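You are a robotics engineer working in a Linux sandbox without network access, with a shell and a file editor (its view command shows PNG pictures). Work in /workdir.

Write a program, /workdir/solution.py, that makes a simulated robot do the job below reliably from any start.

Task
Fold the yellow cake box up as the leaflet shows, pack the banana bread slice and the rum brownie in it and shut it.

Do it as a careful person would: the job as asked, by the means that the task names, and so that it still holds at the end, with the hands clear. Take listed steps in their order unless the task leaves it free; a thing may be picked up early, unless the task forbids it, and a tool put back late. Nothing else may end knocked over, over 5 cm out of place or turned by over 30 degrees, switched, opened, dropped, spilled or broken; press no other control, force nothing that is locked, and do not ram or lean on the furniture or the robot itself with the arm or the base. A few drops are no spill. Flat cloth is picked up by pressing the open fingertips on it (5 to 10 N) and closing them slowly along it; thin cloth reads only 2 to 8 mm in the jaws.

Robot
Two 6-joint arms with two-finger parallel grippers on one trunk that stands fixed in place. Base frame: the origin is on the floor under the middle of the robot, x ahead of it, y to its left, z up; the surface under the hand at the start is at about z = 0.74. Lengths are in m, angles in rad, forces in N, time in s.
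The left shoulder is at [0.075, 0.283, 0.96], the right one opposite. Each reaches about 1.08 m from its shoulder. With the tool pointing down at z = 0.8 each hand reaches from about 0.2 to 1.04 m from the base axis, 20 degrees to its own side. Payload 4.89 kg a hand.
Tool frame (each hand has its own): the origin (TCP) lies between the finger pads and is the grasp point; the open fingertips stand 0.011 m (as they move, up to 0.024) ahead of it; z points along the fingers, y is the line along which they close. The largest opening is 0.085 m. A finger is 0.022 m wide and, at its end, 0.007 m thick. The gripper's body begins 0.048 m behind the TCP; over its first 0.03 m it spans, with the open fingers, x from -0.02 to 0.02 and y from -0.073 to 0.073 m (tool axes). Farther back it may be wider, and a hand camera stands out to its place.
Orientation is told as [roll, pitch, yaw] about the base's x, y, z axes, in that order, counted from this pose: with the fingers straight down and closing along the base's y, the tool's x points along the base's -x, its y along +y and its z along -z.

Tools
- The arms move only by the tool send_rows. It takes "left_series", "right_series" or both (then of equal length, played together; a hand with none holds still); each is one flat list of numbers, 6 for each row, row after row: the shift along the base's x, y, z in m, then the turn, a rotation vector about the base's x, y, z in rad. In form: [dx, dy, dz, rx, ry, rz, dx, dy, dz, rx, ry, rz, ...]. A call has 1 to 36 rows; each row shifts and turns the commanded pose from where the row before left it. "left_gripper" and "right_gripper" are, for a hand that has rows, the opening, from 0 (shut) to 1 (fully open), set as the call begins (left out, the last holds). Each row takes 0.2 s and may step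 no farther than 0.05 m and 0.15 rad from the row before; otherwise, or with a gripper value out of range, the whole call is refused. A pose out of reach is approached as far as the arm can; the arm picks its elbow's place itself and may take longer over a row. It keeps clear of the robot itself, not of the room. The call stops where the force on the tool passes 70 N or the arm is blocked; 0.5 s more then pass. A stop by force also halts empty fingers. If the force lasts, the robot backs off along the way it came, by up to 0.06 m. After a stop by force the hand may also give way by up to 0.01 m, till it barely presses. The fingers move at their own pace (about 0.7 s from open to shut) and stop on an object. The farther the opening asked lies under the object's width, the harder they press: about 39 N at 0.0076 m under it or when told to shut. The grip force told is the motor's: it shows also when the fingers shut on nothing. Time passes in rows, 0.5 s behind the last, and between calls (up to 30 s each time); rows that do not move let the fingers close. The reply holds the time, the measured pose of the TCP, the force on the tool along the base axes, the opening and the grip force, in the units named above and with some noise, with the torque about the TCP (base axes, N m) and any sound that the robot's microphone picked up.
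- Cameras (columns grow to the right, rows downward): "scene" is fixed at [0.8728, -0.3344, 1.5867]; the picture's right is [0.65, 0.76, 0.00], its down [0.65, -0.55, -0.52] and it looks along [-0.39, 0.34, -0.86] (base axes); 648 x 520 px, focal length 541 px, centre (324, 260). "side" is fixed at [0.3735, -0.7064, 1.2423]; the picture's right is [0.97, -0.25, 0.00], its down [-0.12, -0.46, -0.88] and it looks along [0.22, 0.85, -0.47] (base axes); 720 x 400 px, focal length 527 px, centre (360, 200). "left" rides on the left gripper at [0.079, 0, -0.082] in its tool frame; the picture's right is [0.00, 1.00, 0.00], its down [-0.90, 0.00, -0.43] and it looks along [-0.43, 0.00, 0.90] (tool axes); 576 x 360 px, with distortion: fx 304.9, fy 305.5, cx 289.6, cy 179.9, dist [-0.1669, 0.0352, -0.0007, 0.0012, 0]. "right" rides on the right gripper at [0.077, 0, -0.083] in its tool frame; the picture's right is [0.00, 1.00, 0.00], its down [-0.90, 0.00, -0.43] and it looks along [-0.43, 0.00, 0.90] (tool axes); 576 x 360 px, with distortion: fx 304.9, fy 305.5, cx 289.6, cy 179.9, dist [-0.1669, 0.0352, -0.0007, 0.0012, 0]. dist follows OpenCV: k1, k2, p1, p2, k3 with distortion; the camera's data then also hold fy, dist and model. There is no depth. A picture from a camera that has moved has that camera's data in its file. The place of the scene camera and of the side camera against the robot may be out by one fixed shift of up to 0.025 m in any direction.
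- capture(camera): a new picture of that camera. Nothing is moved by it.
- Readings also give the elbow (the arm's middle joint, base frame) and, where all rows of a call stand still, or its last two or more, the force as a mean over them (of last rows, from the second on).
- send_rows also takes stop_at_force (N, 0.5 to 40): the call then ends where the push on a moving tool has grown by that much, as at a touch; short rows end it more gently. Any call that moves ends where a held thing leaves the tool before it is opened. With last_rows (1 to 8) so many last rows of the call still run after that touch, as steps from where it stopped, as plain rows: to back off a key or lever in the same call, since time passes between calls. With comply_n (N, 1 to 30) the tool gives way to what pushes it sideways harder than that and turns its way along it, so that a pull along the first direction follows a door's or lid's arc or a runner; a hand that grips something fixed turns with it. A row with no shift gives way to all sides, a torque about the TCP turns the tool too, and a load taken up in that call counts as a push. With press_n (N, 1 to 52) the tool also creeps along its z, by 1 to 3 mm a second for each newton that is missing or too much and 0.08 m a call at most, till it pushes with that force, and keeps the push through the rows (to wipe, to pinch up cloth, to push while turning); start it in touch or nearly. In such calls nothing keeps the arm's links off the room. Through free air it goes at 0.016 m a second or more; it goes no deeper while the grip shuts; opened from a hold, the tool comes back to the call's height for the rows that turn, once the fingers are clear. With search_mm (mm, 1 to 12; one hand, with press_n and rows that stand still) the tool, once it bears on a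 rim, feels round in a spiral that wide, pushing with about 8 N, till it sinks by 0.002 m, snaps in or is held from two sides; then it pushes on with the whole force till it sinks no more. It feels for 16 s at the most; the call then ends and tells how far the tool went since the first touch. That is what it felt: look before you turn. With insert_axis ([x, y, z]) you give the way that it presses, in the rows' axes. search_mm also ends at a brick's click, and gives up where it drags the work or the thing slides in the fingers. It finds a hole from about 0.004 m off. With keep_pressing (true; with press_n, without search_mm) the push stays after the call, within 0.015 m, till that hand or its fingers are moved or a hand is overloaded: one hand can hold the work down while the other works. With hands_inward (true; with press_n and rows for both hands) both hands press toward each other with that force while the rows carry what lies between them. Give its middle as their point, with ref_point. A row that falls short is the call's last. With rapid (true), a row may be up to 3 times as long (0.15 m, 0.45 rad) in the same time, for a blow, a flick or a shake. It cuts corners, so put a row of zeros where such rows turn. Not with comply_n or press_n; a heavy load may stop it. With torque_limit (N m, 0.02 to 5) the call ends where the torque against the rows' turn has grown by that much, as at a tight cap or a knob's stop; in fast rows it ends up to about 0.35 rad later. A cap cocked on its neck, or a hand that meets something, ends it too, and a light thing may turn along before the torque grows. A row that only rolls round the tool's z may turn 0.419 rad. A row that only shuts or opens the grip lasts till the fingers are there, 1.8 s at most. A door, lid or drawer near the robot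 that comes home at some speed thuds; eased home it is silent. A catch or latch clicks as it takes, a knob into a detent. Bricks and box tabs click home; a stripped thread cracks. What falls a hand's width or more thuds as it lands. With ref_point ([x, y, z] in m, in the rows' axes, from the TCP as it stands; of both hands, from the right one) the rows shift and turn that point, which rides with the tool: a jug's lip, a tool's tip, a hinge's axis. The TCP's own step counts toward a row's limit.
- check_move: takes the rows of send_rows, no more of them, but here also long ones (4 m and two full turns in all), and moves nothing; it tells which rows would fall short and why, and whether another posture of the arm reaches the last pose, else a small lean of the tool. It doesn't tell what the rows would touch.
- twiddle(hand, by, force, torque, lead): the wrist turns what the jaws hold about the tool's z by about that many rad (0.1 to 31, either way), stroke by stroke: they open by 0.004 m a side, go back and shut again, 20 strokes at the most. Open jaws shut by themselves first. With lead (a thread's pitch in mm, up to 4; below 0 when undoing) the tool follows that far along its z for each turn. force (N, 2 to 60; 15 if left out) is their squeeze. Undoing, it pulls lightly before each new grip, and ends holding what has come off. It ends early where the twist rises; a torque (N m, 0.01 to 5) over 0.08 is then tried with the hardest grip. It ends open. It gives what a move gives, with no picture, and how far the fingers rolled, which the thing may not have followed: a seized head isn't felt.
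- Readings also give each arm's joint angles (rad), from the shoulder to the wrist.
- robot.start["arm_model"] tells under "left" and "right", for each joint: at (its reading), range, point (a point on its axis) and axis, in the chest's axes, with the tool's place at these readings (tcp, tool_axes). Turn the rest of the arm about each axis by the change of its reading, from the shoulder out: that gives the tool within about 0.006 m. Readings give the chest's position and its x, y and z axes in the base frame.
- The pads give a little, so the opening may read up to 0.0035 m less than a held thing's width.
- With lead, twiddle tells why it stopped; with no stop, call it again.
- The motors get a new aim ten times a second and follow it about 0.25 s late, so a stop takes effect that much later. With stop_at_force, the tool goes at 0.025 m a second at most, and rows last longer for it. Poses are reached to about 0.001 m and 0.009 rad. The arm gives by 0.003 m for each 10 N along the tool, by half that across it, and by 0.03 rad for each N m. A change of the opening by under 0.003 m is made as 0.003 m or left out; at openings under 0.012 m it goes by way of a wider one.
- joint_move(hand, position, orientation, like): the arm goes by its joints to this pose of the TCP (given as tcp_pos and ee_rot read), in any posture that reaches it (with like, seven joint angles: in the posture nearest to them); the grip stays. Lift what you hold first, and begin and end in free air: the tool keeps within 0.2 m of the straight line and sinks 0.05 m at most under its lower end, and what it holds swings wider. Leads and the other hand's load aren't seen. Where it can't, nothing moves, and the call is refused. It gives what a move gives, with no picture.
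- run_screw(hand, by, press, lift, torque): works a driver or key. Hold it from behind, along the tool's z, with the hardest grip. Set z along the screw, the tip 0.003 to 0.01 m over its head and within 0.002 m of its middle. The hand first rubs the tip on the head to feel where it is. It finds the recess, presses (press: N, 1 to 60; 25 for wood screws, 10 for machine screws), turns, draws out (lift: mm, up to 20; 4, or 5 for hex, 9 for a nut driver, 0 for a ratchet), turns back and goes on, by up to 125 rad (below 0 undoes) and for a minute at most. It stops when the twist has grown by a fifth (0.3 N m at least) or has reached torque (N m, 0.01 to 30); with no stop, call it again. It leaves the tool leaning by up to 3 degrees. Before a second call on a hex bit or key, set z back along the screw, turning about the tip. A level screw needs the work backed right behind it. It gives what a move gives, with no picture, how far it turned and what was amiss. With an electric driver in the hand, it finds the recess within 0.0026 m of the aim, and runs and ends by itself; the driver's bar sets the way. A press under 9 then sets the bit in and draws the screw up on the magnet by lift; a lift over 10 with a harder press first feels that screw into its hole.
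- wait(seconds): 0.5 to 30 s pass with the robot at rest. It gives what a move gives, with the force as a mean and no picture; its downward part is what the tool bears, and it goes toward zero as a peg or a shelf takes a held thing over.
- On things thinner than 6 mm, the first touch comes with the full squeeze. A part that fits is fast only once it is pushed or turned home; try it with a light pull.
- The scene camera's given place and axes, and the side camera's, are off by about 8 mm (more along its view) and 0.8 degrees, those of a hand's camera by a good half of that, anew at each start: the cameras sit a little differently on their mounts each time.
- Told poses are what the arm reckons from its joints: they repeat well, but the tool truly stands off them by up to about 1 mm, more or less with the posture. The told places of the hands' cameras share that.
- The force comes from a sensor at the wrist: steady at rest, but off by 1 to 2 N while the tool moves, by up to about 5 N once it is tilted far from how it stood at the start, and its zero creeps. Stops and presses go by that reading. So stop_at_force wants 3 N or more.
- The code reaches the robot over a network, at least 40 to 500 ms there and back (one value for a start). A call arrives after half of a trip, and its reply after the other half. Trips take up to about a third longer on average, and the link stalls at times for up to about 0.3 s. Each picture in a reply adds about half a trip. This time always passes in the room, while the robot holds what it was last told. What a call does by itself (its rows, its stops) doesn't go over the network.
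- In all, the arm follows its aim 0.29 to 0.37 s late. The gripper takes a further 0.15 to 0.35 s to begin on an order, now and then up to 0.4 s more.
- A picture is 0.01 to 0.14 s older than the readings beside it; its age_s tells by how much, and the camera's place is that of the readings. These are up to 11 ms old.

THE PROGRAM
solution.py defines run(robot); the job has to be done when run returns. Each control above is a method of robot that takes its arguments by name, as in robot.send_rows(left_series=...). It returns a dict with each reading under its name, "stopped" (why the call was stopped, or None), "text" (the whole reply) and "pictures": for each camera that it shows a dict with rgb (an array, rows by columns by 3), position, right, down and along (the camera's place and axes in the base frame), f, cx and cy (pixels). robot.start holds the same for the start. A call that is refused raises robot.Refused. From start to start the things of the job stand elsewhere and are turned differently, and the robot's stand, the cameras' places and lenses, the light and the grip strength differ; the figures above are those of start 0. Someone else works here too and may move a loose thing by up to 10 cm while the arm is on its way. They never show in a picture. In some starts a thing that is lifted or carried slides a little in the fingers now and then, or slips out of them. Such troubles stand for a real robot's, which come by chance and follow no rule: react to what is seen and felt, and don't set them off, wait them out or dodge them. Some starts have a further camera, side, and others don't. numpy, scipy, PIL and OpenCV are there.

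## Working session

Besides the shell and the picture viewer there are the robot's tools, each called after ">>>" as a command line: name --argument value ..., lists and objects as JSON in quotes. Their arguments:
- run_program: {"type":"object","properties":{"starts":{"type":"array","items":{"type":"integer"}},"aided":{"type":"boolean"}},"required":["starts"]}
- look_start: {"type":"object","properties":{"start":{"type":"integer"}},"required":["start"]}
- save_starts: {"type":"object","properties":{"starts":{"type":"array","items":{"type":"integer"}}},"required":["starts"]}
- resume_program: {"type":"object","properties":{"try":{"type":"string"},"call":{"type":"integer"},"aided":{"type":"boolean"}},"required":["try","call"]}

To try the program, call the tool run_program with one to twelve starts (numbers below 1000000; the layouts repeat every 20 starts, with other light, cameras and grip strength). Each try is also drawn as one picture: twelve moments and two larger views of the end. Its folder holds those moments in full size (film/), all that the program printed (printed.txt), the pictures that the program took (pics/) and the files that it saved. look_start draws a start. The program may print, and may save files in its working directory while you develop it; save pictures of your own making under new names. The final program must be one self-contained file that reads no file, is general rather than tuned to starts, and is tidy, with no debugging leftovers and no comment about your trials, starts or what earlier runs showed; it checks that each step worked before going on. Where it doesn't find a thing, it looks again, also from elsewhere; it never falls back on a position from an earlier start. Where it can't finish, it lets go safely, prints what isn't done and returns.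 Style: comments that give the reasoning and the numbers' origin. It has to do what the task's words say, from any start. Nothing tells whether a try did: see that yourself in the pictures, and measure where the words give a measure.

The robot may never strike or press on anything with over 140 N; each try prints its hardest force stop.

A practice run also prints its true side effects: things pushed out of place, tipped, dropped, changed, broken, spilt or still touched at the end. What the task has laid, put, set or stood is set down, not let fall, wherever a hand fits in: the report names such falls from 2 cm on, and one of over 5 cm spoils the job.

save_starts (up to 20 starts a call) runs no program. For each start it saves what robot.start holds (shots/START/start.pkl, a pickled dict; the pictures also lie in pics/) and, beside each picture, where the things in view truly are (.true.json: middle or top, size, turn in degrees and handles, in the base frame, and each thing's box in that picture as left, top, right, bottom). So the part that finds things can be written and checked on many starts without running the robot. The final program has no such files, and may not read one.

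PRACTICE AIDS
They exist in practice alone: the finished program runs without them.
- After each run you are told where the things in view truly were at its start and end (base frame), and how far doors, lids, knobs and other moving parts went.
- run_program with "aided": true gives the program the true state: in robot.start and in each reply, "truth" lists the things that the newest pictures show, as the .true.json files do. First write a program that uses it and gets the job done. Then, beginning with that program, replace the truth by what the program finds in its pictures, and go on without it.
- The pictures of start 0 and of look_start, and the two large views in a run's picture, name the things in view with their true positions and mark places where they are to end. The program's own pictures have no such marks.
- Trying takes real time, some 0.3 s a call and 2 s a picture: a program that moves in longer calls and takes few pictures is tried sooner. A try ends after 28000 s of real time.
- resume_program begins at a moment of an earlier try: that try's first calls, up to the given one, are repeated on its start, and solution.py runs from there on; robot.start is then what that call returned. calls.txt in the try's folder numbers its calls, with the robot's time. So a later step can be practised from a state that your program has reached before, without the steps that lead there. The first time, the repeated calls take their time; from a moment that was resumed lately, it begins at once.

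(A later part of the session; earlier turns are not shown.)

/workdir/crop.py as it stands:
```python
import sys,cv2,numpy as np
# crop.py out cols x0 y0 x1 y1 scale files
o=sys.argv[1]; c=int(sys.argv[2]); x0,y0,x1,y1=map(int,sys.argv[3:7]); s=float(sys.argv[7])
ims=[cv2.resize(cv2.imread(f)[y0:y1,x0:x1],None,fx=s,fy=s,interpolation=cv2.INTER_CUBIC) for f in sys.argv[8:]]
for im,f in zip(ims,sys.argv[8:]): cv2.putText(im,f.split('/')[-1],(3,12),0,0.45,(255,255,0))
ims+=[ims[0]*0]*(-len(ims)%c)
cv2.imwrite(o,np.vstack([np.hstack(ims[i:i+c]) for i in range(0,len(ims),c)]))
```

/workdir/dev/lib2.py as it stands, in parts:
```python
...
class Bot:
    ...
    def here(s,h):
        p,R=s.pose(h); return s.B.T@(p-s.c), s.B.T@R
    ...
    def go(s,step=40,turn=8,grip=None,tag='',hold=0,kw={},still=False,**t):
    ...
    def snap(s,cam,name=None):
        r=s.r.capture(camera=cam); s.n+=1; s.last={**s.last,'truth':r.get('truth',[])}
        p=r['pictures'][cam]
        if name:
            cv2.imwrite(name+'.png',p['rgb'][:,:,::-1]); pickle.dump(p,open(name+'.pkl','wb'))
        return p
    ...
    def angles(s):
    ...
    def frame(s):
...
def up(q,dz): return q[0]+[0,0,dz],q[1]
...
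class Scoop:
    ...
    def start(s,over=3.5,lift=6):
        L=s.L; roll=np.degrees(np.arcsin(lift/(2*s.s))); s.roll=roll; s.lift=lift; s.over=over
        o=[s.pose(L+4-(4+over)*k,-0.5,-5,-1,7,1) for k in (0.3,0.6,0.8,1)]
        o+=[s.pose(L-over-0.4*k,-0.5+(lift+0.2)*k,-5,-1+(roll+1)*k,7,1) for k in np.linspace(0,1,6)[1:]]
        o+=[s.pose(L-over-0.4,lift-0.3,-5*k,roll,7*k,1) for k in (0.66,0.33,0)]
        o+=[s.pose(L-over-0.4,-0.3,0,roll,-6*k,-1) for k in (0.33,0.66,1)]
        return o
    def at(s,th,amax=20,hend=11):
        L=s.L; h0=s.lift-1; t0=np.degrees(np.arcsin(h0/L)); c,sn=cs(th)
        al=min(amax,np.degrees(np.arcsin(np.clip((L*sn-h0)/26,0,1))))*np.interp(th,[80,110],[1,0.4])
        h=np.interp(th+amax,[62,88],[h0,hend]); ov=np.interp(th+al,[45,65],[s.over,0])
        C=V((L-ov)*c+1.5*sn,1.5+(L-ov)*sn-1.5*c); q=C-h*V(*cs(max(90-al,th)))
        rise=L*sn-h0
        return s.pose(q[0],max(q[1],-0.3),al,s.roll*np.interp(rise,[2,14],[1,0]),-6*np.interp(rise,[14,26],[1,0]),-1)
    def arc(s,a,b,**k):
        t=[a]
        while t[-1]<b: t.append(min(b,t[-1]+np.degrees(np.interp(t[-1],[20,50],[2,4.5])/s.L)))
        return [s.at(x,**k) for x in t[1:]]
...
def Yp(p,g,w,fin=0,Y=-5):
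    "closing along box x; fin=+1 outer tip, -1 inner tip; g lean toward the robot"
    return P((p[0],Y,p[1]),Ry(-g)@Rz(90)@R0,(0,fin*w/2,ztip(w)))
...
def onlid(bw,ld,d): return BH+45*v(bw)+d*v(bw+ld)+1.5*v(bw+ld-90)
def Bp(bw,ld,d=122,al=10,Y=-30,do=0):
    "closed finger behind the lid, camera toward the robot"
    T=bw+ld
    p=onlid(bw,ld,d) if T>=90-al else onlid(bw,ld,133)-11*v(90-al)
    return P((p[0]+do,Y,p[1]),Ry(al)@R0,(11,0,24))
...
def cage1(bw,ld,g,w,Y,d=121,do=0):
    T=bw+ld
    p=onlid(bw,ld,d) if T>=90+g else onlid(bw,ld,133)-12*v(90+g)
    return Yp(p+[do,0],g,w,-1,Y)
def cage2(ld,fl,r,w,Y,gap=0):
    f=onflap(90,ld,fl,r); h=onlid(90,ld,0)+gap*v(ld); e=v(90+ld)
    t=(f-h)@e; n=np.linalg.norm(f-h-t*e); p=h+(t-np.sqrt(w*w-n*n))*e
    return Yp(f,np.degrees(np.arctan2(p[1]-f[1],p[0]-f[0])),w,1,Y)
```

```bash
cd /workdir; cat dev/lib2.py; echo ------; cat dev/e24.py; ls dev runs | head -100
```

```text
import numpy as np, cv2, pickle, json
from scipy.spatial.transform import Rotation as Rot
np.set_printoptions(precision=1, suppress=True, linewidth=180)
R0 = np.diag([-1.0, 1.0, -1.0])
D=np.radians
def rpy(r,p,y): return Rot.from_euler('xyz',[r,p,y]).as_matrix() @ R0
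def rv(v): return Rot.from_rotvec(v).as_matrix()
def Rz(a): return rv([0,0,D(a)])
def Ry(a): return rv([0,D(a),0])
def Rx(a): return rv([D(a),0,0])
def cs(a): return np.cos(D(a)),np.sin(D(a))
V=lambda *a: np.array(a,float)
H=('left','right')
def ztip(w): return 24-56.85+np.sqrt(57.15**2-(w/2-5.9)**2)
def P(point,R,off):
    "box-frame pose (mm) that puts tool point off at point"
    return V(*point)-R@V(*off),R
class Bot:
    def __init__(s, robot):
        s.r=robot; s.last=robot.start; s.n=0; s.quiet=False
        s.cmd={h:s.pose(h) for h in H}; s.F0={h:np.zeros(3) for h in H}
        s.c=V(0,0,740); s.B=np.eye(3)
    def pose(s,h): return np.array(s.last[h+'_tcp_pos'],float)*1000, rpy(*s.last[h+'_ee_rot'])
    def force(s,h): return s.B.T@np.array(s.last.get(h+'_mean force',s.last[h+'_ft_force']),float)
    def W(s,q): return s.c+s.B@q[0], s.B@q[1]
    def here(s,h):
        p,R=s.pose(h); return s.B.T@(p-s.c), s.B.T@R
    def tip(s,h,off=None):
        p,R=s.here(h); return p+R@V(*(off or (0,0,ztip(s.last[h+'_opening']*1000))))
    def line(s,a,b,step,turn,n=None):
        w=Rot.from_matrix(b[1]@a[1].T).as_rotvec()
        if n is None: n=max(1,int(np.ceil(max(np.linalg.norm(b[0]-a[0])/step,np.linalg.norm(w)/D(turn))-1e-9)))
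        return [(a[0]+(b[0]-a[0])*k/n, rv(w*k/n)@a[1]) for k in range(1,n+1)]
    def go(s,step=40,turn=8,grip=None,tag='',hold=0,kw={},still=False,**t):
        t={h:[s.W(q) for q in (v if isinstance(v,list) else [v])] for h,v in t.items()}
        for h in t:
            if np.linalg.norm(s.force(h))<3.2: s.cmd[h]=s.pose(h)
        m=max(len(v) for v in t.values()); paths={h:[] for h in t}; cur=dict(s.cmd)
        for k in range(m):
            tg={h:v[min(k,len(v)-1)] for h,v in t.items()}
            n=max(len(s.line(cur[h],tg[h],step,turn)) for h in t)
            for h in t: paths[h]+=s.line(cur[h],tg[h],step,turn,n=n); cur[h]=tg[h]
        for h in t: paths[h]+=[paths[h][-1]]*hold
        n=max(len(v) for v in paths.values())
        for i in range(0,n,36):
            a={}; new={}
            for h,v in paths.items():
                p,R=s.cmd[h]; rows=[]
                for q,Q in v[i:i+36]:
                    rows+=list((q-p)/1000)+list(Rot.from_matrix(Q@R.T).as_rotvec()); p,R=q,Q
                a[h+'_series']=[0.0 if still else float(x) for x in rows]; new[h]=(p,R)
                if grip and h in grip and i==0: a[h+'_gripper']=float(np.clip(grip[h]/85,0,1))
            s.last=s.r.send_rows(**a,**kw); s.n+=1
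            s.cmd.update(new)
            if s.last['stopped'] or i+36>=n: s.show(tag,list(paths))
            if s.last['stopped']:
                for h in paths: s.cmd[h]=s.pose(h)
                return False
        return True
    def show(s,tag,hs):
        L=s.last
        snd=[ln for ln in L['text'].split('\n') if ln.split(':')[0] not in L and ln.strip() or 'sound' in ln or 'heard' in ln]
        if not tag and not L['stopped'] and not snd: return
        f=lambda v,d=1:'('+' '.join(f'{x:.{d}f}' for x in v)+')'
        o=f"[{s.n}] {tag}"
        for h in hs:
            p,R=s.pose(h)
            o+=f" {h[0]} tip={f(s.tip(h),0)} e={f(s.B.T@(p-s.cmd[h][0]))} F={f(s.force(h))} op={L[h+'_opening']*1000:.0f}/{L[h+'_grip_force']:.0f}"
        print(o+(f" STOP {L['stopped'][:170]}" if L['stopped'] else '')+' | '+s.angles(),*[x[:100] for x in snd])
    def snap(s,cam,name=None):
        r=s.r.capture(camera=cam); s.n+=1; s.last={**s.last,'truth':r.get('truth',[])}
        p=r['pictures'][cam]
        if name:
            cv2.imwrite(name+'.png',p['rgb'][:,:,::-1]); pickle.dump(p,open(name+'.pkl','wb'))
        return p
    def tr(s,name):
        for t in s.last['truth']:
            if t['name']==name: return t
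    def angles(s):
        o=[]
        if not hasattr(s,'seen'): s.seen={}
        for t in s.last.get('truth',[]):
            if 'now' in t:
                k=''.join(w[0] for w in t['name'].split()[3:]).upper()+('d' if t['name'].endswith(' lid') else '')
                if abs(t['now']-s.seen.get(k,0))>0.9: o.append(k+f"={t['now']:.0f}"); s.seen[k]=t['now']
            if t['name']=='yellow cake box':
                q=s.B.T@(V(*t['centre'])*1000-s.c)-[0,0,1.5]; ya=(t['yaw']+90-np.degrees(s.a)+180)%360-180
                if np.abs(q).max()>1.4 or abs(ya)>1 or t['tilt']: o.append(f"box={q.round(0)},{ya:.0f},{t['tilt']}")
        return ' '.join(sorted(o))
    def frame(s):
        T=s.last['truth']; b=[t for t in T if t['name']=='yellow cake box'][0]
        a=D(b['yaw']+90); c=V(*b['centre'])*1000
        loc={'right side':(0,-86.5),'left side':(0,86.5),'back wall':(71.6,0),'front wall':(-71.5,0)}
        flat={'right back ear':(93.7,-108.8),'left back ear':(93.7,108.8),'right lid wing':(186.1,-99),'left lid wing':(186.1,99),'lid':(183.4,0),'lid flap':(267.7,0),'left side':(0,109.2),'right side':(0,-109.2)}
        A=[(0,0)];Q=[c[:2]]
        for t in T:
            n=t['name'][16:]
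            if n in loc: A.append(loc[n]); Q.append(V(*t['pivot'][:2])*1000)
            if n in flat and abs(t['now'])<0.6 and abs(t['centre'][2]-0.7415)<0.0011: A.append(flat[n]); Q.append(V(*t['centre'][:2])*1000)
        if len(A)>3:
            za=np.array(A)@[1,1j]; zb=np.array(Q)@[1,1j]; a=np.angle(np.sum((zb-zb.mean())*np.conj(za-za.mean()))); t=zb.mean()-np.exp(1j*a)*za.mean(); c=V(t.real,t.imag,0)
        s.c=V(c[0],c[1],740); s.B=rv([0,0,a]); s.a=a
        print('frame',s.c,round(np.degrees(a),2))


OUTC=np.diag([1.,-1,-1])   # tool x along the local 'out'
SG={'left':1,'right':-1}
def up(q,dz): return q[0]+[0,0,dz],q[1]
def lean_pose(p,head,lean):
    return P(p,Rz(head)@Ry(lean)@OUTC,(11,0,24))
def hold(b,h,x,y,lean=25,head=None,force=25):
    head=90*SG[h] if head is None else head
    q=lean_pose((x,y,3),head,lean)
    b.go(**{h:[up(q,90),up(q,10)]},grip={h:0})
    b.go(**{h:up(q,-1)},step=4)
    b.go(**{h:up(q,-1)},hold=6,tag='hold',kw=dict(press_n=force,keep_pressing=True,insert_axis=[0,0,-1]),still=True)
def free(b,h,dz=90):
    b.cmd[h]=b.pose(h); b.go(**{h:up(b.here(h),dz)},step=30,hold=1); b.cmd[h]=b.pose(h)
class Scoop:
    def __init__(s,head,hinge,L,w=50,lead=1,flip=False):
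        s.F=Rz(head); s.O=V(*hinge); s.L=L; s.w=w; s.lead=lead; s.flip=flip; s.s=w/2+3.3; s.z=0
    def pose(s,o,z,al,roll,yaw,fin):
        "fin=+1 first finger, -1 second; roll lifts the first finger, yaw leads with it"
        k=s.lead; R=s.F@Ry(al)@Rx(k*roll)@Rz(k*yaw)@OUTC
        p,R=P(s.O+s.F@V(o,fin*k*s.s,z+s.z),R,(-11,-fin*k*s.s,ztip(s.w)))
        return p,(R@Rz(180) if s.flip else R)
    def near(s,z): return s.pose(s.L+4,z,-5,-1,7,1)
    def start(s,over=3.5,lift=6):
        L=s.L; roll=np.degrees(np.arcsin(lift/(2*s.s))); s.roll=roll; s.lift=lift; s.over=over
        o=[s.pose(L+4-(4+over)*k,-0.5,-5,-1,7,1) for k in (0.3,0.6,0.8,1)]
        o+=[s.pose(L-over-0.4*k,-0.5+(lift+0.2)*k,-5,-1+(roll+1)*k,7,1) for k in np.linspace(0,1,6)[1:]]
        o+=[s.pose(L-over-0.4,lift-0.3,-5*k,roll,7*k,1) for k in (0.66,0.33,0)]
        o+=[s.pose(L-over-0.4,-0.3,0,roll,-6*k,-1) for k in (0.33,0.66,1)]
        return o
    def at(s,th,amax=20,hend=11):
        L=s.L; h0=s.lift-1; t0=np.degrees(np.arcsin(h0/L)); c,sn=cs(th)
        al=min(amax,np.degrees(np.arcsin(np.clip((L*sn-h0)/26,0,1))))*np.interp(th,[80,110],[1,0.4])
        h=np.interp(th+amax,[62,88],[h0,hend]); ov=np.interp(th+al,[45,65],[s.over,0])
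        C=V((L-ov)*c+1.5*sn,1.5+(L-ov)*sn-1.5*c); q=C-h*V(*cs(max(90-al,th)))
        rise=L*sn-h0
        return s.pose(q[0],max(q[1],-0.3),al,s.roll*np.interp(rise,[2,14],[1,0]),-6*np.interp(rise,[14,26],[1,0]),-1)
    def arc(s,a,b,**k):
        t=[a]
        while t[-1]<b: t.append(min(b,t[-1]+np.degrees(np.interp(t[-1],[20,50],[2,4.5])/s.L)))
        return [s.at(x,**k) for x in t[1:]]
def scoop(b,h,S,**k):
    b.go(**{h:[up(S.near(0),100),S.near(8)]},grip={h:S.w})
    b.go(**{h:S.near(-2)},step=3,hold=3,tag='table')
    dz=b.here(h)[0][2]-S.near(0)[0][2]; print('table at',round(dz,2)); S.z=dz
    st=S.start(**k)
    b.go(**{h:st[:4]},hold=2,tag='push'); b.go(**{h:st[4:9]},hold=2,tag='lift'); b.go(**{h:st[9:]},hold=2,tag='swap')
    return np.degrees(np.arcsin((S.lift-1)/S.L))
def ear(b,h,ex,end=155,wait=0,z=14,d=34,r=14):
    sg=SG[h]; R=Rz(90*sg)@OUTC
    def q(f):
        c,s=cs(f); return P((ex*(68.2+d*c+r*s),sg*(88-d*s+r*c),z),R,(0,0,24))
    b.go(**{h:[up(q(-28),60),q(-28)]},grip={h:0},step=25)
    b.go(**{h:[q(f) for f in np.linspace(-28,end,20)[1:]]},hold=2,tag='ear')
    if wait: b.last={**b.last,**b.r.wait(seconds=wait)}; b.n+=1
    b.go(**{h:[q(f) for f in np.linspace(end,55,6)[1:]]+[up(q(55),60)]},hold=1,step=25,tag='rel')
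def roll(b,Y=-15):
    def T(x,z,al,off=0): return P((x,Y,z),Ry(-al)@R0,(off,0,24))
    def A(th):
        c,s=cs(th); return T(-71.5-85*c-1.5*s,1.5+85*s-1.5*c,np.interp(th,[35,70],[20,35]),-11)
    b.go(right=A(62),grip={'right':0},step=4,hold=2,tag='shut')
    b.go(right=[A(t) for t in np.linspace(62,93,8)[1:]],hold=1,tag='up')
    b.go(right=T(-66,99.5,35,-11),step=2,hold=2,tag='over')
    for x,z,al in ((-72,88,18),(-68,85,8),(-60,77,3),(-48,64,0),(-37,50,0),(-33,40,0),(-32,32,0),(-35,23,0)):
        ok=b.go(right=T(x,z,al),step=3,turn=3,hold=2,tag=f'z{z}')
        if np.linalg.norm(b.force('right'))>25: return False
    return True
def u(a): return V(-cs(a)[0],cs(a)[1])
FH=V(-71.5,1.5)
def Yp(p,g,w,fin=0,Y=-5):
    "closing along box x; fin=+1 outer tip, -1 inner tip; g lean toward the robot"
    return P((p[0],Y,p[1]),Ry(-g)@Rz(90)@R0,(0,fin*w/2,ztip(w)))
def fork(f,a,back=0): return Yp(FH+52.3*u(f)+(8+back)*u(a),90-a,5)
def onIW(f,wt,iw,d): return FH+45.2*u(f)+6.6*u(f+wt)+d*u(f+wt+iw)+1.5*u(f+wt+iw-90)
def flatten(b,h,S,r=30,end=172,wait=10):
    R=S.F@Ry(5)@OUTC
    def q(t,do=0):
        c,s=cs(t); p,Q=P(S.O+S.F@V(r*c+1.5*s+do,0,1.5+r*s-1.5*c),R,(-11,0,24)); return p,(Q@Rz(180) if S.flip else Q)
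    b.go(**{h:[up(q(35,22),60),q(35,22)]},grip={h:0},hold=1,step=20)
    b.go(**{h:[q(t) for t in np.linspace(40,end,18)]},step=6,hold=2,tag='flat')
    if wait: b.last={**b.last,**b.r.wait(seconds=wait)}; b.n+=1
    b.go(**{h:[q(t) for t in np.linspace(end,85,6)[1:]]+[q(80,15),up(q(80,15),70)]},hold=1,step=20,tag='rel')
def v(a): return V(*cs(a))
BH=V(71.7,1.5)
def onlid(bw,ld,d): return BH+45*v(bw)+d*v(bw+ld)+1.5*v(bw+ld-90)
def Bp(bw,ld,d=122,al=10,Y=-30,do=0):
    "closed finger behind the lid, camera toward the robot"
    T=bw+ld
    p=onlid(bw,ld,d) if T>=90-al else onlid(bw,ld,133)-11*v(90-al)
    return P((p[0]+do,Y,p[1]),Ry(al)@R0,(11,0,24))
def onflap(bw,ld,fl,r): return BH+45*v(bw)+133*v(bw+ld)+r*v(bw+ld+fl)+1.5*v(bw+ld+fl-90)
def Ap(ld,fl,r=22,g=45,Y=35,d=(0,0)):
    p=onflap(90,ld,fl,r)+d; k=np.interp(ld+fl,[125,145],[6.5,-6.5])
    return P((p[0],Y,p[1]),Ry(-g)@Rz(-90)@R0,(0,-k,24))
def cage1(bw,ld,g,w,Y,d=121,do=0):
    T=bw+ld
    p=onlid(bw,ld,d) if T>=90+g else onlid(bw,ld,133)-12*v(90+g)
    return Yp(p+[do,0],g,w,-1,Y)
def cage2(ld,fl,r,w,Y,gap=0):
    f=onflap(90,ld,fl,r); h=onlid(90,ld,0)+gap*v(ld); e=v(90+ld)
    t=(f-h)@e; n=np.linalg.norm(f-h-t*e); p=h+(t-np.sqrt(w*w-n*n))*e
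    return Yp(f,np.degrees(np.arctan2(p[1]-f[1],p[0]-f[0])),w,1,Y)
------
def run(robot):
    b=Bot(robot); b.snap('side'); b.frame(); w=56; Y=-15
    q=b.here('right'); b.go(right=[(q[0]+[25,0,0],q[1]),(q[0]+[25,0,70],q[1])])
    free(b,'left',110)
    R=Ry(-25)@Rz(90)@Ry(20)@OUTC; q=P((-68,78,48),R,(11,3,24))
    b.go(left=[up(q,70),up(q,10)]); b.go(left=up(q,-1),step=4)
    b.go(left=up(q,-1),hold=6,tag='hold',kw=dict(press_n=25,keep_pressing=True,insert_axis=[0,0,-1]),still=True)
    q=cage1(20,6,-10,w,Y,do=15)
    b.go(right=[up(q,90),q],grip={'right':w},tag='over')
    b.go(right=[cage1(a,0.38*a,-10,w,Y) for a in np.linspace(20,90,12)],hold=1,tag='bw')
    b.go(right=[cage1(90,46,-10,w,Y),cage1(90,56,-10,w,Y,118)],step=10,hold=1,tag='ld')
    b.snap('side','s1')
    for ld,fl,r in ((58,42,32),(60,60,29),(64,80,28),(68,104,28),(73,106,26),(78,102,20)):
        b.go(right=cage2(ld,fl,r,w,Y),step=4,turn=4,hold=2,tag=f'{ld},{fl}')
    b.snap('side','s2')
    for ld in (83,88,92):
        p=onlid(90,ld,80); b.go(right=Yp(p,np.degrees(np.arcsin((p[1]-54)/w)),w,-1,Y) if ld>90 else Yp(p,np.degrees(np.arcsin((p[1]-54)/w)),w,-1,Y),step=3,turn=3,hold=2,tag=f'lid{ld}')
    b.go(right=up(b.here('right'),50),step=5,hold=2,tag='off')
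    b.last={**b.last,**robot.wait(seconds=5)}; b.snap('side','s3'); print(b.angles())
dev:
e1.py
e10.py
e11.py
e12.py
e13.py
e14.py
e15.py
e16.py
e17.py
e18.py
e19.py
e2.py
e20.py
e21.py
e22.py
e23.py
e24.py
e3.py
e4.py
e5.py
e6.py
e7.py
e8.py
e9.py
lib0.py
lib1.py
lib2.py

runs:
002_start1
003_start0
004_start0
005_start0
006_start0
007_start0
008_start7
009_start7
010_start7
011_start7
012_start7
013_start7
014_start7
015_start7
016_start7
017_start7
018_start7
019_start7
020_start7
021_start7
022_start7
023_start7
024_start7
025_start7
026_start7
027_start7
028_start7
029_start7
030_start7
031_start7
032_start7
033_start7
034_start7
035_start7
036_start7
037_start7
038_start7
039_start7
```

View /workdir/v/leaf0.png

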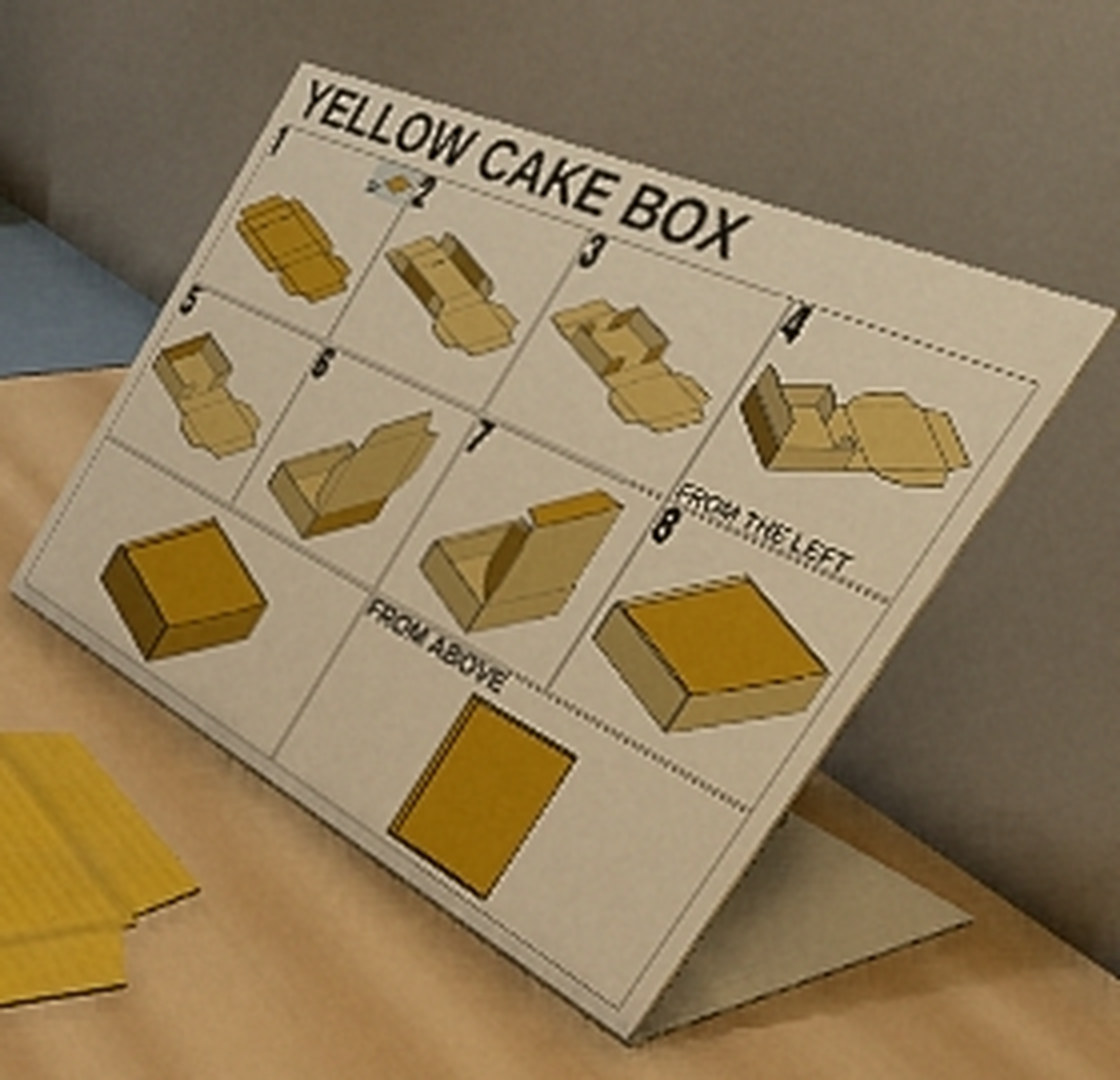

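```bash
cd /workdir; cat runs/039_start7/printed.txt | cut -c1-220; ls runs/039_start7; python3 crop.py v/a.png 3 290 100 540 310 2 runs/039_start7/s1.png runs/039_start7/s2.png runs/039_start7/s3.png; tail -30 runs/039_start7/calls.txt | cut -c1-150
```

```text
frame [566.8  -3.6 740. ] 1.99
[6] hold l tip=(-71 68 51) e=(0.7 0.2 1.5) F=(-1.7 1.5 21.8) op=0/26 | BW=16 FW=90 IW=87 LBE=93 LF=49 LLW=102 LS=90 Ld=7 RLW=101 RS=90 WT=92
[7] over r tip=(220 -14 67) e=(0.4 0.9 0.3) F=(0.5 -0.2 1.8) op=56/0 | BW=10 LF=46 Ld=3 RBE=93
[8] bw r tip=(-22 -15 152) e=(0.3 0.0 -0.3) F=(0.6 -0.8 1.5) op=56/0 | BW=13
[9] ld r tip=(-53 -14 118) e=(-0.2 0.8 -0.3) F=(-0.1 0.1 2.4) op=56/0 | 
[11] 58,42 r tip=(-45 -16 109) e=(0.3 -0.7 0.2) F=(-0.0 -0.7 1.7) op=56/0 | 
[12] 60,60 r tip=(-42 -15 99) e=(-0.3 0.1 -0.0) F=(0.4 -0.2 1.4) op=56/0 | 
[13] 64,80 r tip=(-37 -14 86) e=(0.5 0.5 0.1) F=(2.0 -0.6 1.3) op=56/0 | 
[14] 68,104 r tip=(-30 -15 73) e=(-0.6 -0.5 -0.1) F=(1.4 0.2 0.8) op=56/0 | 
[15] 73,106 r tip=(-30 -16 64) e=(0.0 -0.5 -0.7) F=(1.6 0.1 0.5) op=56/0 | 
[16] 78,102 r tip=(-32 -15 60) e=(0.5 0.1 0.8) F=(1.6 -0.1 0.0) op=56/0 | 
[18] lid83 r tip=(-35 -15 56) e=(-0.0 0.2 0.1) F=(1.2 -0.3 0.7) op=56/0 | 
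[19] lid88 r tip=(-37 -15 53) e=(-0.8 -0.2 0.1) F=(0.1 -0.6 1.0) op=56/0 | 
[20] lid92 r tip=(-36 -15 49) e=(-0.3 -0.1 -0.2) F=(-0.9 -0.5 1.6) op=56/0 | 
[21] off r tip=(-35 -15 99) e=(0.8 -0.2 -0.7) F=(-0.3 -0.5 0.8) op=56/0 | 

calls.txt
film
film.png
pics
printed.txt
s1.pkl
s1.png
s2.pkl
s2.png
s3.pkl
s3.png
solution.py
241 640.0 s send_rows
242 642.2 s send_rows
243 643.8 s send_rows
244 646.0 s send_rows
245 653.9 s send_rows
246 654.9 s send_rows
247 658.5 s send_rows
248 658.6 s capture
249 660.1 s send_rows
250 661.9 s send_rows
251 663.9 s send_rows
252 665.2 s send_rows
253 667.4 s send_rows
254 671.2 s send_rows
255 674.5 s send_rows
256 676.7 s send_rows
257 676.9 s capture
258 679.0 s send_rows
259 680.7 s send_rows
260 682.7 s send_rows
261 684.7 s send_rows
262 686.4 s send_rows
263 688.0 s send_rows
264 688.2 s capture
265 690.0 s send_rows
266 691.8 s send_rows
267 693.4 s send_rows
268 696.5 s send_rows
269 702.2 s wait
270 702.4 s capture
```

View /workdir/v/a.png

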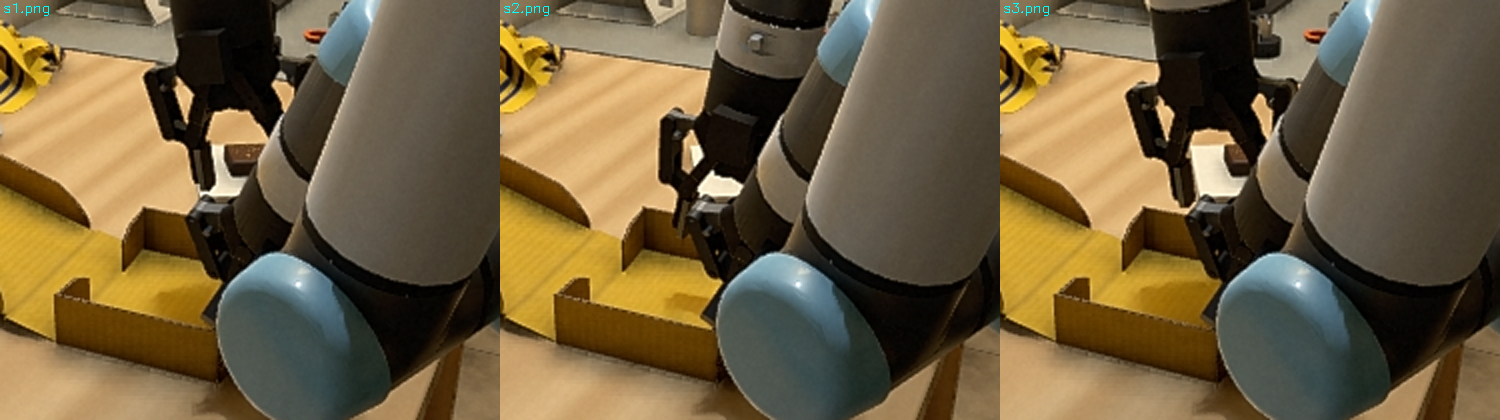

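```bash
cd /workdir; cat dev/e23.py; cut -c1-200 runs/038_start7/printed.txt; tail -5 runs/038_start7/calls.txt; python3 - <<'E'
import json
T=json.load(open('shots/7/pics/000_scene.true.json'))
T=T if isinstance(T,list) else T.get('things',T)
for t in T:
    if 'cake box' in t['name'] and ('lid' in t['name'] or 'back wall' in t['name'] or t['name']=='yellow cake box'): print(t)
E
```

```text
def run(robot):
    b=Bot(robot); b.snap('side'); b.frame()
    b.go(right=[Bp(90,64,d) for d in (80,60,42)],step=6,hold=2,tag='slide')
    free(b,'left',25); q=b.here('left'); b.go(left=(q[0]+[-50,10,50],q[1]))
    b.go(left=Ap(62,30,d=(-10,25)),tag='A')
    for ld,fl in ((62,30),(62,55),(62,80),(64,105),(70,108),(76,104)):
        b.go(left=Ap(ld,fl),right=Bp(90,ld+3,42),step=4,hold=2,tag=f'{ld},{fl}')
    b.snap('side','s1')
    b.go(left=Ap(76,104,d=(-30,15)),hold=1,tag='Aoff')
    for ld in (86,92,99):
        b.go(right=Bp(90,ld,42),step=2,hold=2,tag=f'lid{ld}')
    b.snap('side','s2')
    b.go(right=up(Bp(90,90,42),40),step=4,hold=2,tag='off')
    b.last={**b.last,**robot.wait(seconds=5)}; b.snap('side','s3'); print(b.angles())
frame [565.8  -3.6 740. ] 1.27
[2] slide r tip=(45 -30 65) e=(-0.0 0.3 0.9) F=(-1.8 -1.1 7.1) op=0/23 | BW=88 FW=90 IW=87 LBE=93 LF=22 LLW=101 LS=90 Ld=66 RBE=93 RLW=101 RS=90 WT=92
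[5] A l tip=(-73 35 140) e=(0.4 0.4 0.7) F=(1.3 0.4 0.2) op=0/26 | BW=91 FW=89 LF=26 Ld=62
[6] 62,30 l tip=(-63 35 114) e=(-0.1 -0.0 0.1) F=(0.8 0.4 0.8) op=0/27 r tip=(46 -30 64) e=(0.4 0.5 0.3) F=(0.0 -0.3 3.9) op=0/24 | 
[7] 62,55 l tip=(-61 35 104) e=(-0.0 0.1 -0.5) F=(0.9 0.2 1.7) op=0/27 r tip=(46 -30 63) e=(0.6 0.5 -0.3) F=(0.1 -0.3 1.5) op=0/26 | LF=36 Ld=64
[8] 62,80 l tip=(-63 35 90) e=(0.2 -0.3 0.2) F=(1.3 -0.4 1.4) op=0/27 r tip=(45 -30 63) e=(-0.0 -0.5 -0.2) F=(-0.4 -0.6 1.2) op=0/26 | Ld=70 box=[ 4. -0. -0.],-0,0
[9] 64,105 l tip=(-59 35 79) e=(-0.8 0.2 -0.1) F=(1.4 0.1 1.3) op=0/27 r tip=(44 -30 62) e=(-0.4 0.0 0.1) F=(0.2 -0.4 1.7) op=0/26 | Ld=75 box=[11. -1. -0.],-1,0
[10] 70,108 l tip=(-60 35 66) e=(0.4 0.0 0.6) F=(1.4 0.1 1.2) op=0/26 r tip=(43 -30 59) e=(0.6 0.3 0.3) F=(0.2 0.1 2.4) op=0/26 | Ld=80 box=[12. -1. -0.],-1,0
[11] 76,104 l tip=(-63 35 52) e=(0.5 -0.0 0.3) F=(1.8 -0.3 0.5) op=0/27 r tip=(42 -30 54) e=(0.4 0.1 -0.2) F=(-0.3 -0.4 2.5) op=0/26 | Ld=84 box=[12. -1. -0.],-1,0
[13] Aoff l tip=(-94 35 66) e=(-0.9 -0.1 -1.4) F=(2.0 0.2 -0.1) op=0/27 | Ld=80 box=[12. -2. -0.],-1,0
[14] lid86 r tip=(41 -30 51) e=(-0.1 -0.1 2.1) F=(-0.4 -1.4 7.7) op=0/23 | LF=32 Ld=86 box=[12. -2. -0.],-1,0
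[15] lid92 r tip=(41 -30 51) e=(0.7 -0.2 5.9) F=(-0.7 -2.7 15.3) op=0/24 | BW=89 LF=22 Ld=88 box=[12. -2. -0.],-1,0
[16] lid99 r tip=(43 -30 50) e=(1.5 -0.1 10.3) F=(-0.7 -1.6 24.8) op=0/23 | BW=88 LF=6 Ld=90 box=[12. -1. -0.],-1,0
[18] off r tip=(41 -31 86) e=(0.2 -0.4 0.4) F=(0.2 -0.7 1.2) op=0/26 | BW=74 LBE=88 LF=24 Ld=60 RBE=89 box=[-14.  -0.  -0.],-3,0
box=[-14.  -0.  -0.],-3,0
277 707.8 s send_rows
278 708.0 s capture
279 711.7 s send_rows
280 717.3 s wait
281 717.5 s capture
{'name': 'yellow cake box', 'centre': [0.56, -0.007, 0.741], 'size': [0.173, 0.143, 0.003], 'yaw': -87.0, 'tilt': 0, 'foot_top_z': [0.74, 0.743], 'box': [286, 245, 408, 349]}
{'name': 'yellow cake box right lid wing', 'centre': [0.751, -0.096, 0.741], 'handles': [[0.762, -0.108, 0.741]], 'moves': 'turns', 'axis': [-1.0, -0.05, 0.0], 'pivot': [0.747, -0.079, 0.741], 'now': 0.0, 'shut_open': [90.0, 0.0], 'box': [199, 290, 262, 327]}
{'name': 'yellow cake box back wall', 'centre': [0.655, -0.002, 0.741], 'moves': 'turns', 'axis': [0.05, -1.0, 0.0], 'pivot': [0.632, -0.003, 0.741], 'now': -0.0, 'shut_open': [90.0, 0.0], 'box': [264, 279, 341, 364]}
{'name': 'yellow cake box lid', 'centre': [0.743, 0.002, 0.741], 'moves': 'turns', 'axis': [0.05, -1.0, 0.0], 'pivot': [0.677, -0.001, 0.741], 'now': 0.0, 'shut_open': [90.0, 0.0], 'box': [197, 293, 316, 405]}
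```

```bash
cd /workdir; cat dev/e22.py; cut -c1-200 runs/037_start7/printed.txt
```

```text
def run(robot):
    b=Bot(robot); b.snap('side'); b.frame()
    S=Scoop(0,(249.6,-30,0),36.4,w=30,flip=True)
    t=scoop(b,'right',S)
    b.go(right=S.arc(t,100,amax=3),hold=1,tag='arc')
    b.go(right=S.arc(35,100,amax=3)[::-2],hold=1,tag='back')
    q=b.here('right'); b.go(right=(q[0]+[15,0,0],q[1]),grip={'right':0}); free(b,'left',110)
    b.go(left=up(lean_pose((-10,12,3),90,25),120)); hold(b,'left',-10,12,25)
    S=Scoop(0,(71.7,-30,0),192,w=0,flip=True); S.start(); S.roll=0
    b.go(right=S.arc(9,75,amax=5)[::2],hold=1,tag='raise')
    b.go(right=S.arc(30,75,amax=5)[::-3],hold=1,tag='back')
    b.go(right=[Bp(25,0,do=25,al=5)]+[Bp(a,a/9,al=5) for a in np.linspace(25,90,10)],hold=2,tag='bw')
    b.snap('side','s1')
    b.go(right=[Bp(a,0,al=5) for a in np.linspace(85,38,6)],hold=1,tag='back')
    free(b,'left',110)
    R=Ry(-25)@Rz(90)@Ry(20)@OUTC; q=P((-68,78,48),R,(11,3,24))
    b.go(left=[up(q,70),up(q,10)]); b.go(left=up(q,-1),step=4)
    b.go(left=up(q,-1),hold=6,tag='hold',kw=dict(press_n=25,keep_pressing=True,insert_axis=[0,0,-1]),still=True)
    b.go(right=[Bp(a,a/18,al=5) for a in np.linspace(40,90,8)],hold=1,tag='bw')
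    for ld in (20,35,50,62):
        b.go(right=Bp(90,ld,100 if ld>20 else 122),step=12,hold=2,tag=f'lid{ld}')
    b.snap('side','s2'); b.snap('scene','s3')
frame [567.   -4.3 740. ] 2.17
[3] table r tip=(303 -28 1) e=(0.2 0.1 1.5) F=(0.0 -0.6 2.2) op=30/1 | IW=87 LBE=93 LF=4 LLW=102 LS=90 RBE=93 RLW=101 RS=90 WT=92
table at -0.52
[4] push r tip=(299 -29 1) e=(3.3 -0.5 0.8) F=(12.8 0.6 1.1) op=30/0 | 
[5] lift r tip=(298 -29 4) e=(2.8 -0.7 0.3) F=(12.4 2.0 -0.6) op=30/0 | LF=14
[6] swap r tip=(297 -32 3) e=(1.9 -0.5 0.9) F=(9.8 0.3 1.6) op=30/0 | 
[7] arc r tip=(258 -31 26) e=(0.3 -0.8 0.3) F=(4.4 -1.0 2.7) op=30/0 | LF=97
[8] back r tip=(285 -31 18) e=(-0.6 -0.8 -0.5) F=(-0.0 -0.6 1.5) op=30/0 | LF=49
[14] hold l tip=(-9 2 7) e=(0.5 -0.1 0.4) F=(-6.4 1.6 22.0) op=0/23 | FW=89
[16] raise r tip=(134 -30 176) e=(0.7 0.3 -0.1) F=(1.3 -0.6 1.9) op=0/23 | BW=49 LF=76 Ld=21
[17] back r tip=(243 -30 93) e=(-0.2 0.0 0.0) F=(2.0 0.3 2.4) op=0/23 | BW=15 LF=78 Ld=8
[18] bw r tip=(65 -31 167) e=(1.7 -0.6 1.2) F=(8.7 -0.8 2.5) op=0/23 | BW=71 LF=26 Ld=34
[20] back r tip=(222 -30 97) e=(-0.4 -0.3 -0.8) F=(0.3 -0.1 1.2) op=0/26 | BW=30 LF=29 Ld=16
[24] hold l tip=(-71 67 51) e=(1.4 -0.2 1.7) F=(-3.3 1.4 21.8) op=0/27 | FW=90
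[25] bw r tip=(74 -30 168) e=(0.3 -0.2 0.5) F=(1.1 -0.9 1.3) op=0/26 | BW=70 Ld=31
[26] lid20 r tip=(42 -30 159) e=(-0.0 -0.0 -0.4) F=(0.3 -0.0 2.4) op=0/26 | BW=79 Ld=33
[27] lid35 r tip=(26 -30 128) e=(-0.5 0.2 0.7) F=(1.1 -0.5 2.0) op=0/23 | BW=90 box=[-1.  0.  0.],-1,0
[28] lid50 r tip=(7 -30 110) e=(0.6 0.3 -0.5) F=(1.3 -0.9 2.6) op=0/23 | Ld=48 box=[-1.  0.  0.],-1,0
[29] lid62 r tip=(-5 -30 93) e=(0.0 -0.5 -0.1) F=(0.7 -0.3 2.4) op=0/23 | Ld=60 box=[-1.  0.  0.],-1,0
```

```bash
cd /workdir; cat > dev/e25.py <<'E'
def run(robot):
    b=Bot(robot); b.snap('side'); b.frame(); w=56; Y=-15
    S=Scoop(0,(71.7,-30,0),192,w=0,flip=True); S.start(); S.roll=0
    q=S.at(14,amax=5); q=(q[0]+[15,0,0],q[1])
    b.go(right=[up(q,130),q],tag='down')
    b.go(right=S.arc(18,75,amax=5)[::2],hold=1,tag='raise')
    b.go(right=[Bp(a,0.4*a,al=5) for a in np.linspace(55,90,6)]+[Bp(90,50,100)],hold=1,tag='bw')
    b.go(right=[Bp(a,0.4*a,al=5) for a in np.linspace(90,45,6)]+[up(Bp(45,18,al=5,do=15),90)],hold=1,tag='back')
    q=cage1(45,20,-10,w,Y,do=15)
    b.go(right=[up(q,90),q],grip={'right':w},tag='over')
    b.go(right=[cage1(a,0.42*a,-10,w,Y) for a in np.linspace(45,90,8)],hold=1,tag='bw')
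    b.go(right=[cage1(90,46,-10,w,Y),cage1(90,56,-10,w,Y,118)],step=10,hold=1,tag='ld')
    b.snap('side','s1')
    for ld,fl,r in ((58,42,32),(60,60,29),(64,80,28),(68,104,28),(73,106,26),(78,102,20)):
        b.go(right=cage2(ld,fl,r,w,Y),step=4,turn=4,hold=2,tag=f'{ld},{fl}')
    b.snap('side','s2')
    for ld in (83,88,92):
        p=onlid(90,ld,80); b.go(right=Yp(p,np.degrees(np.arcsin((p[1]-54)/w)),w,-1,Y),step=3,turn=3,hold=2,tag=f'lid{ld}')
    b.go(right=up(b.here('right'),50),step=5,hold=2,tag='off')
    b.last={**b.last,**robot.wait(seconds=5)}; b.snap('side','s3'); print(b.angles())
E
cat dev/lib2.py dev/e25.py > solution.py
```

```text
(no output)
```

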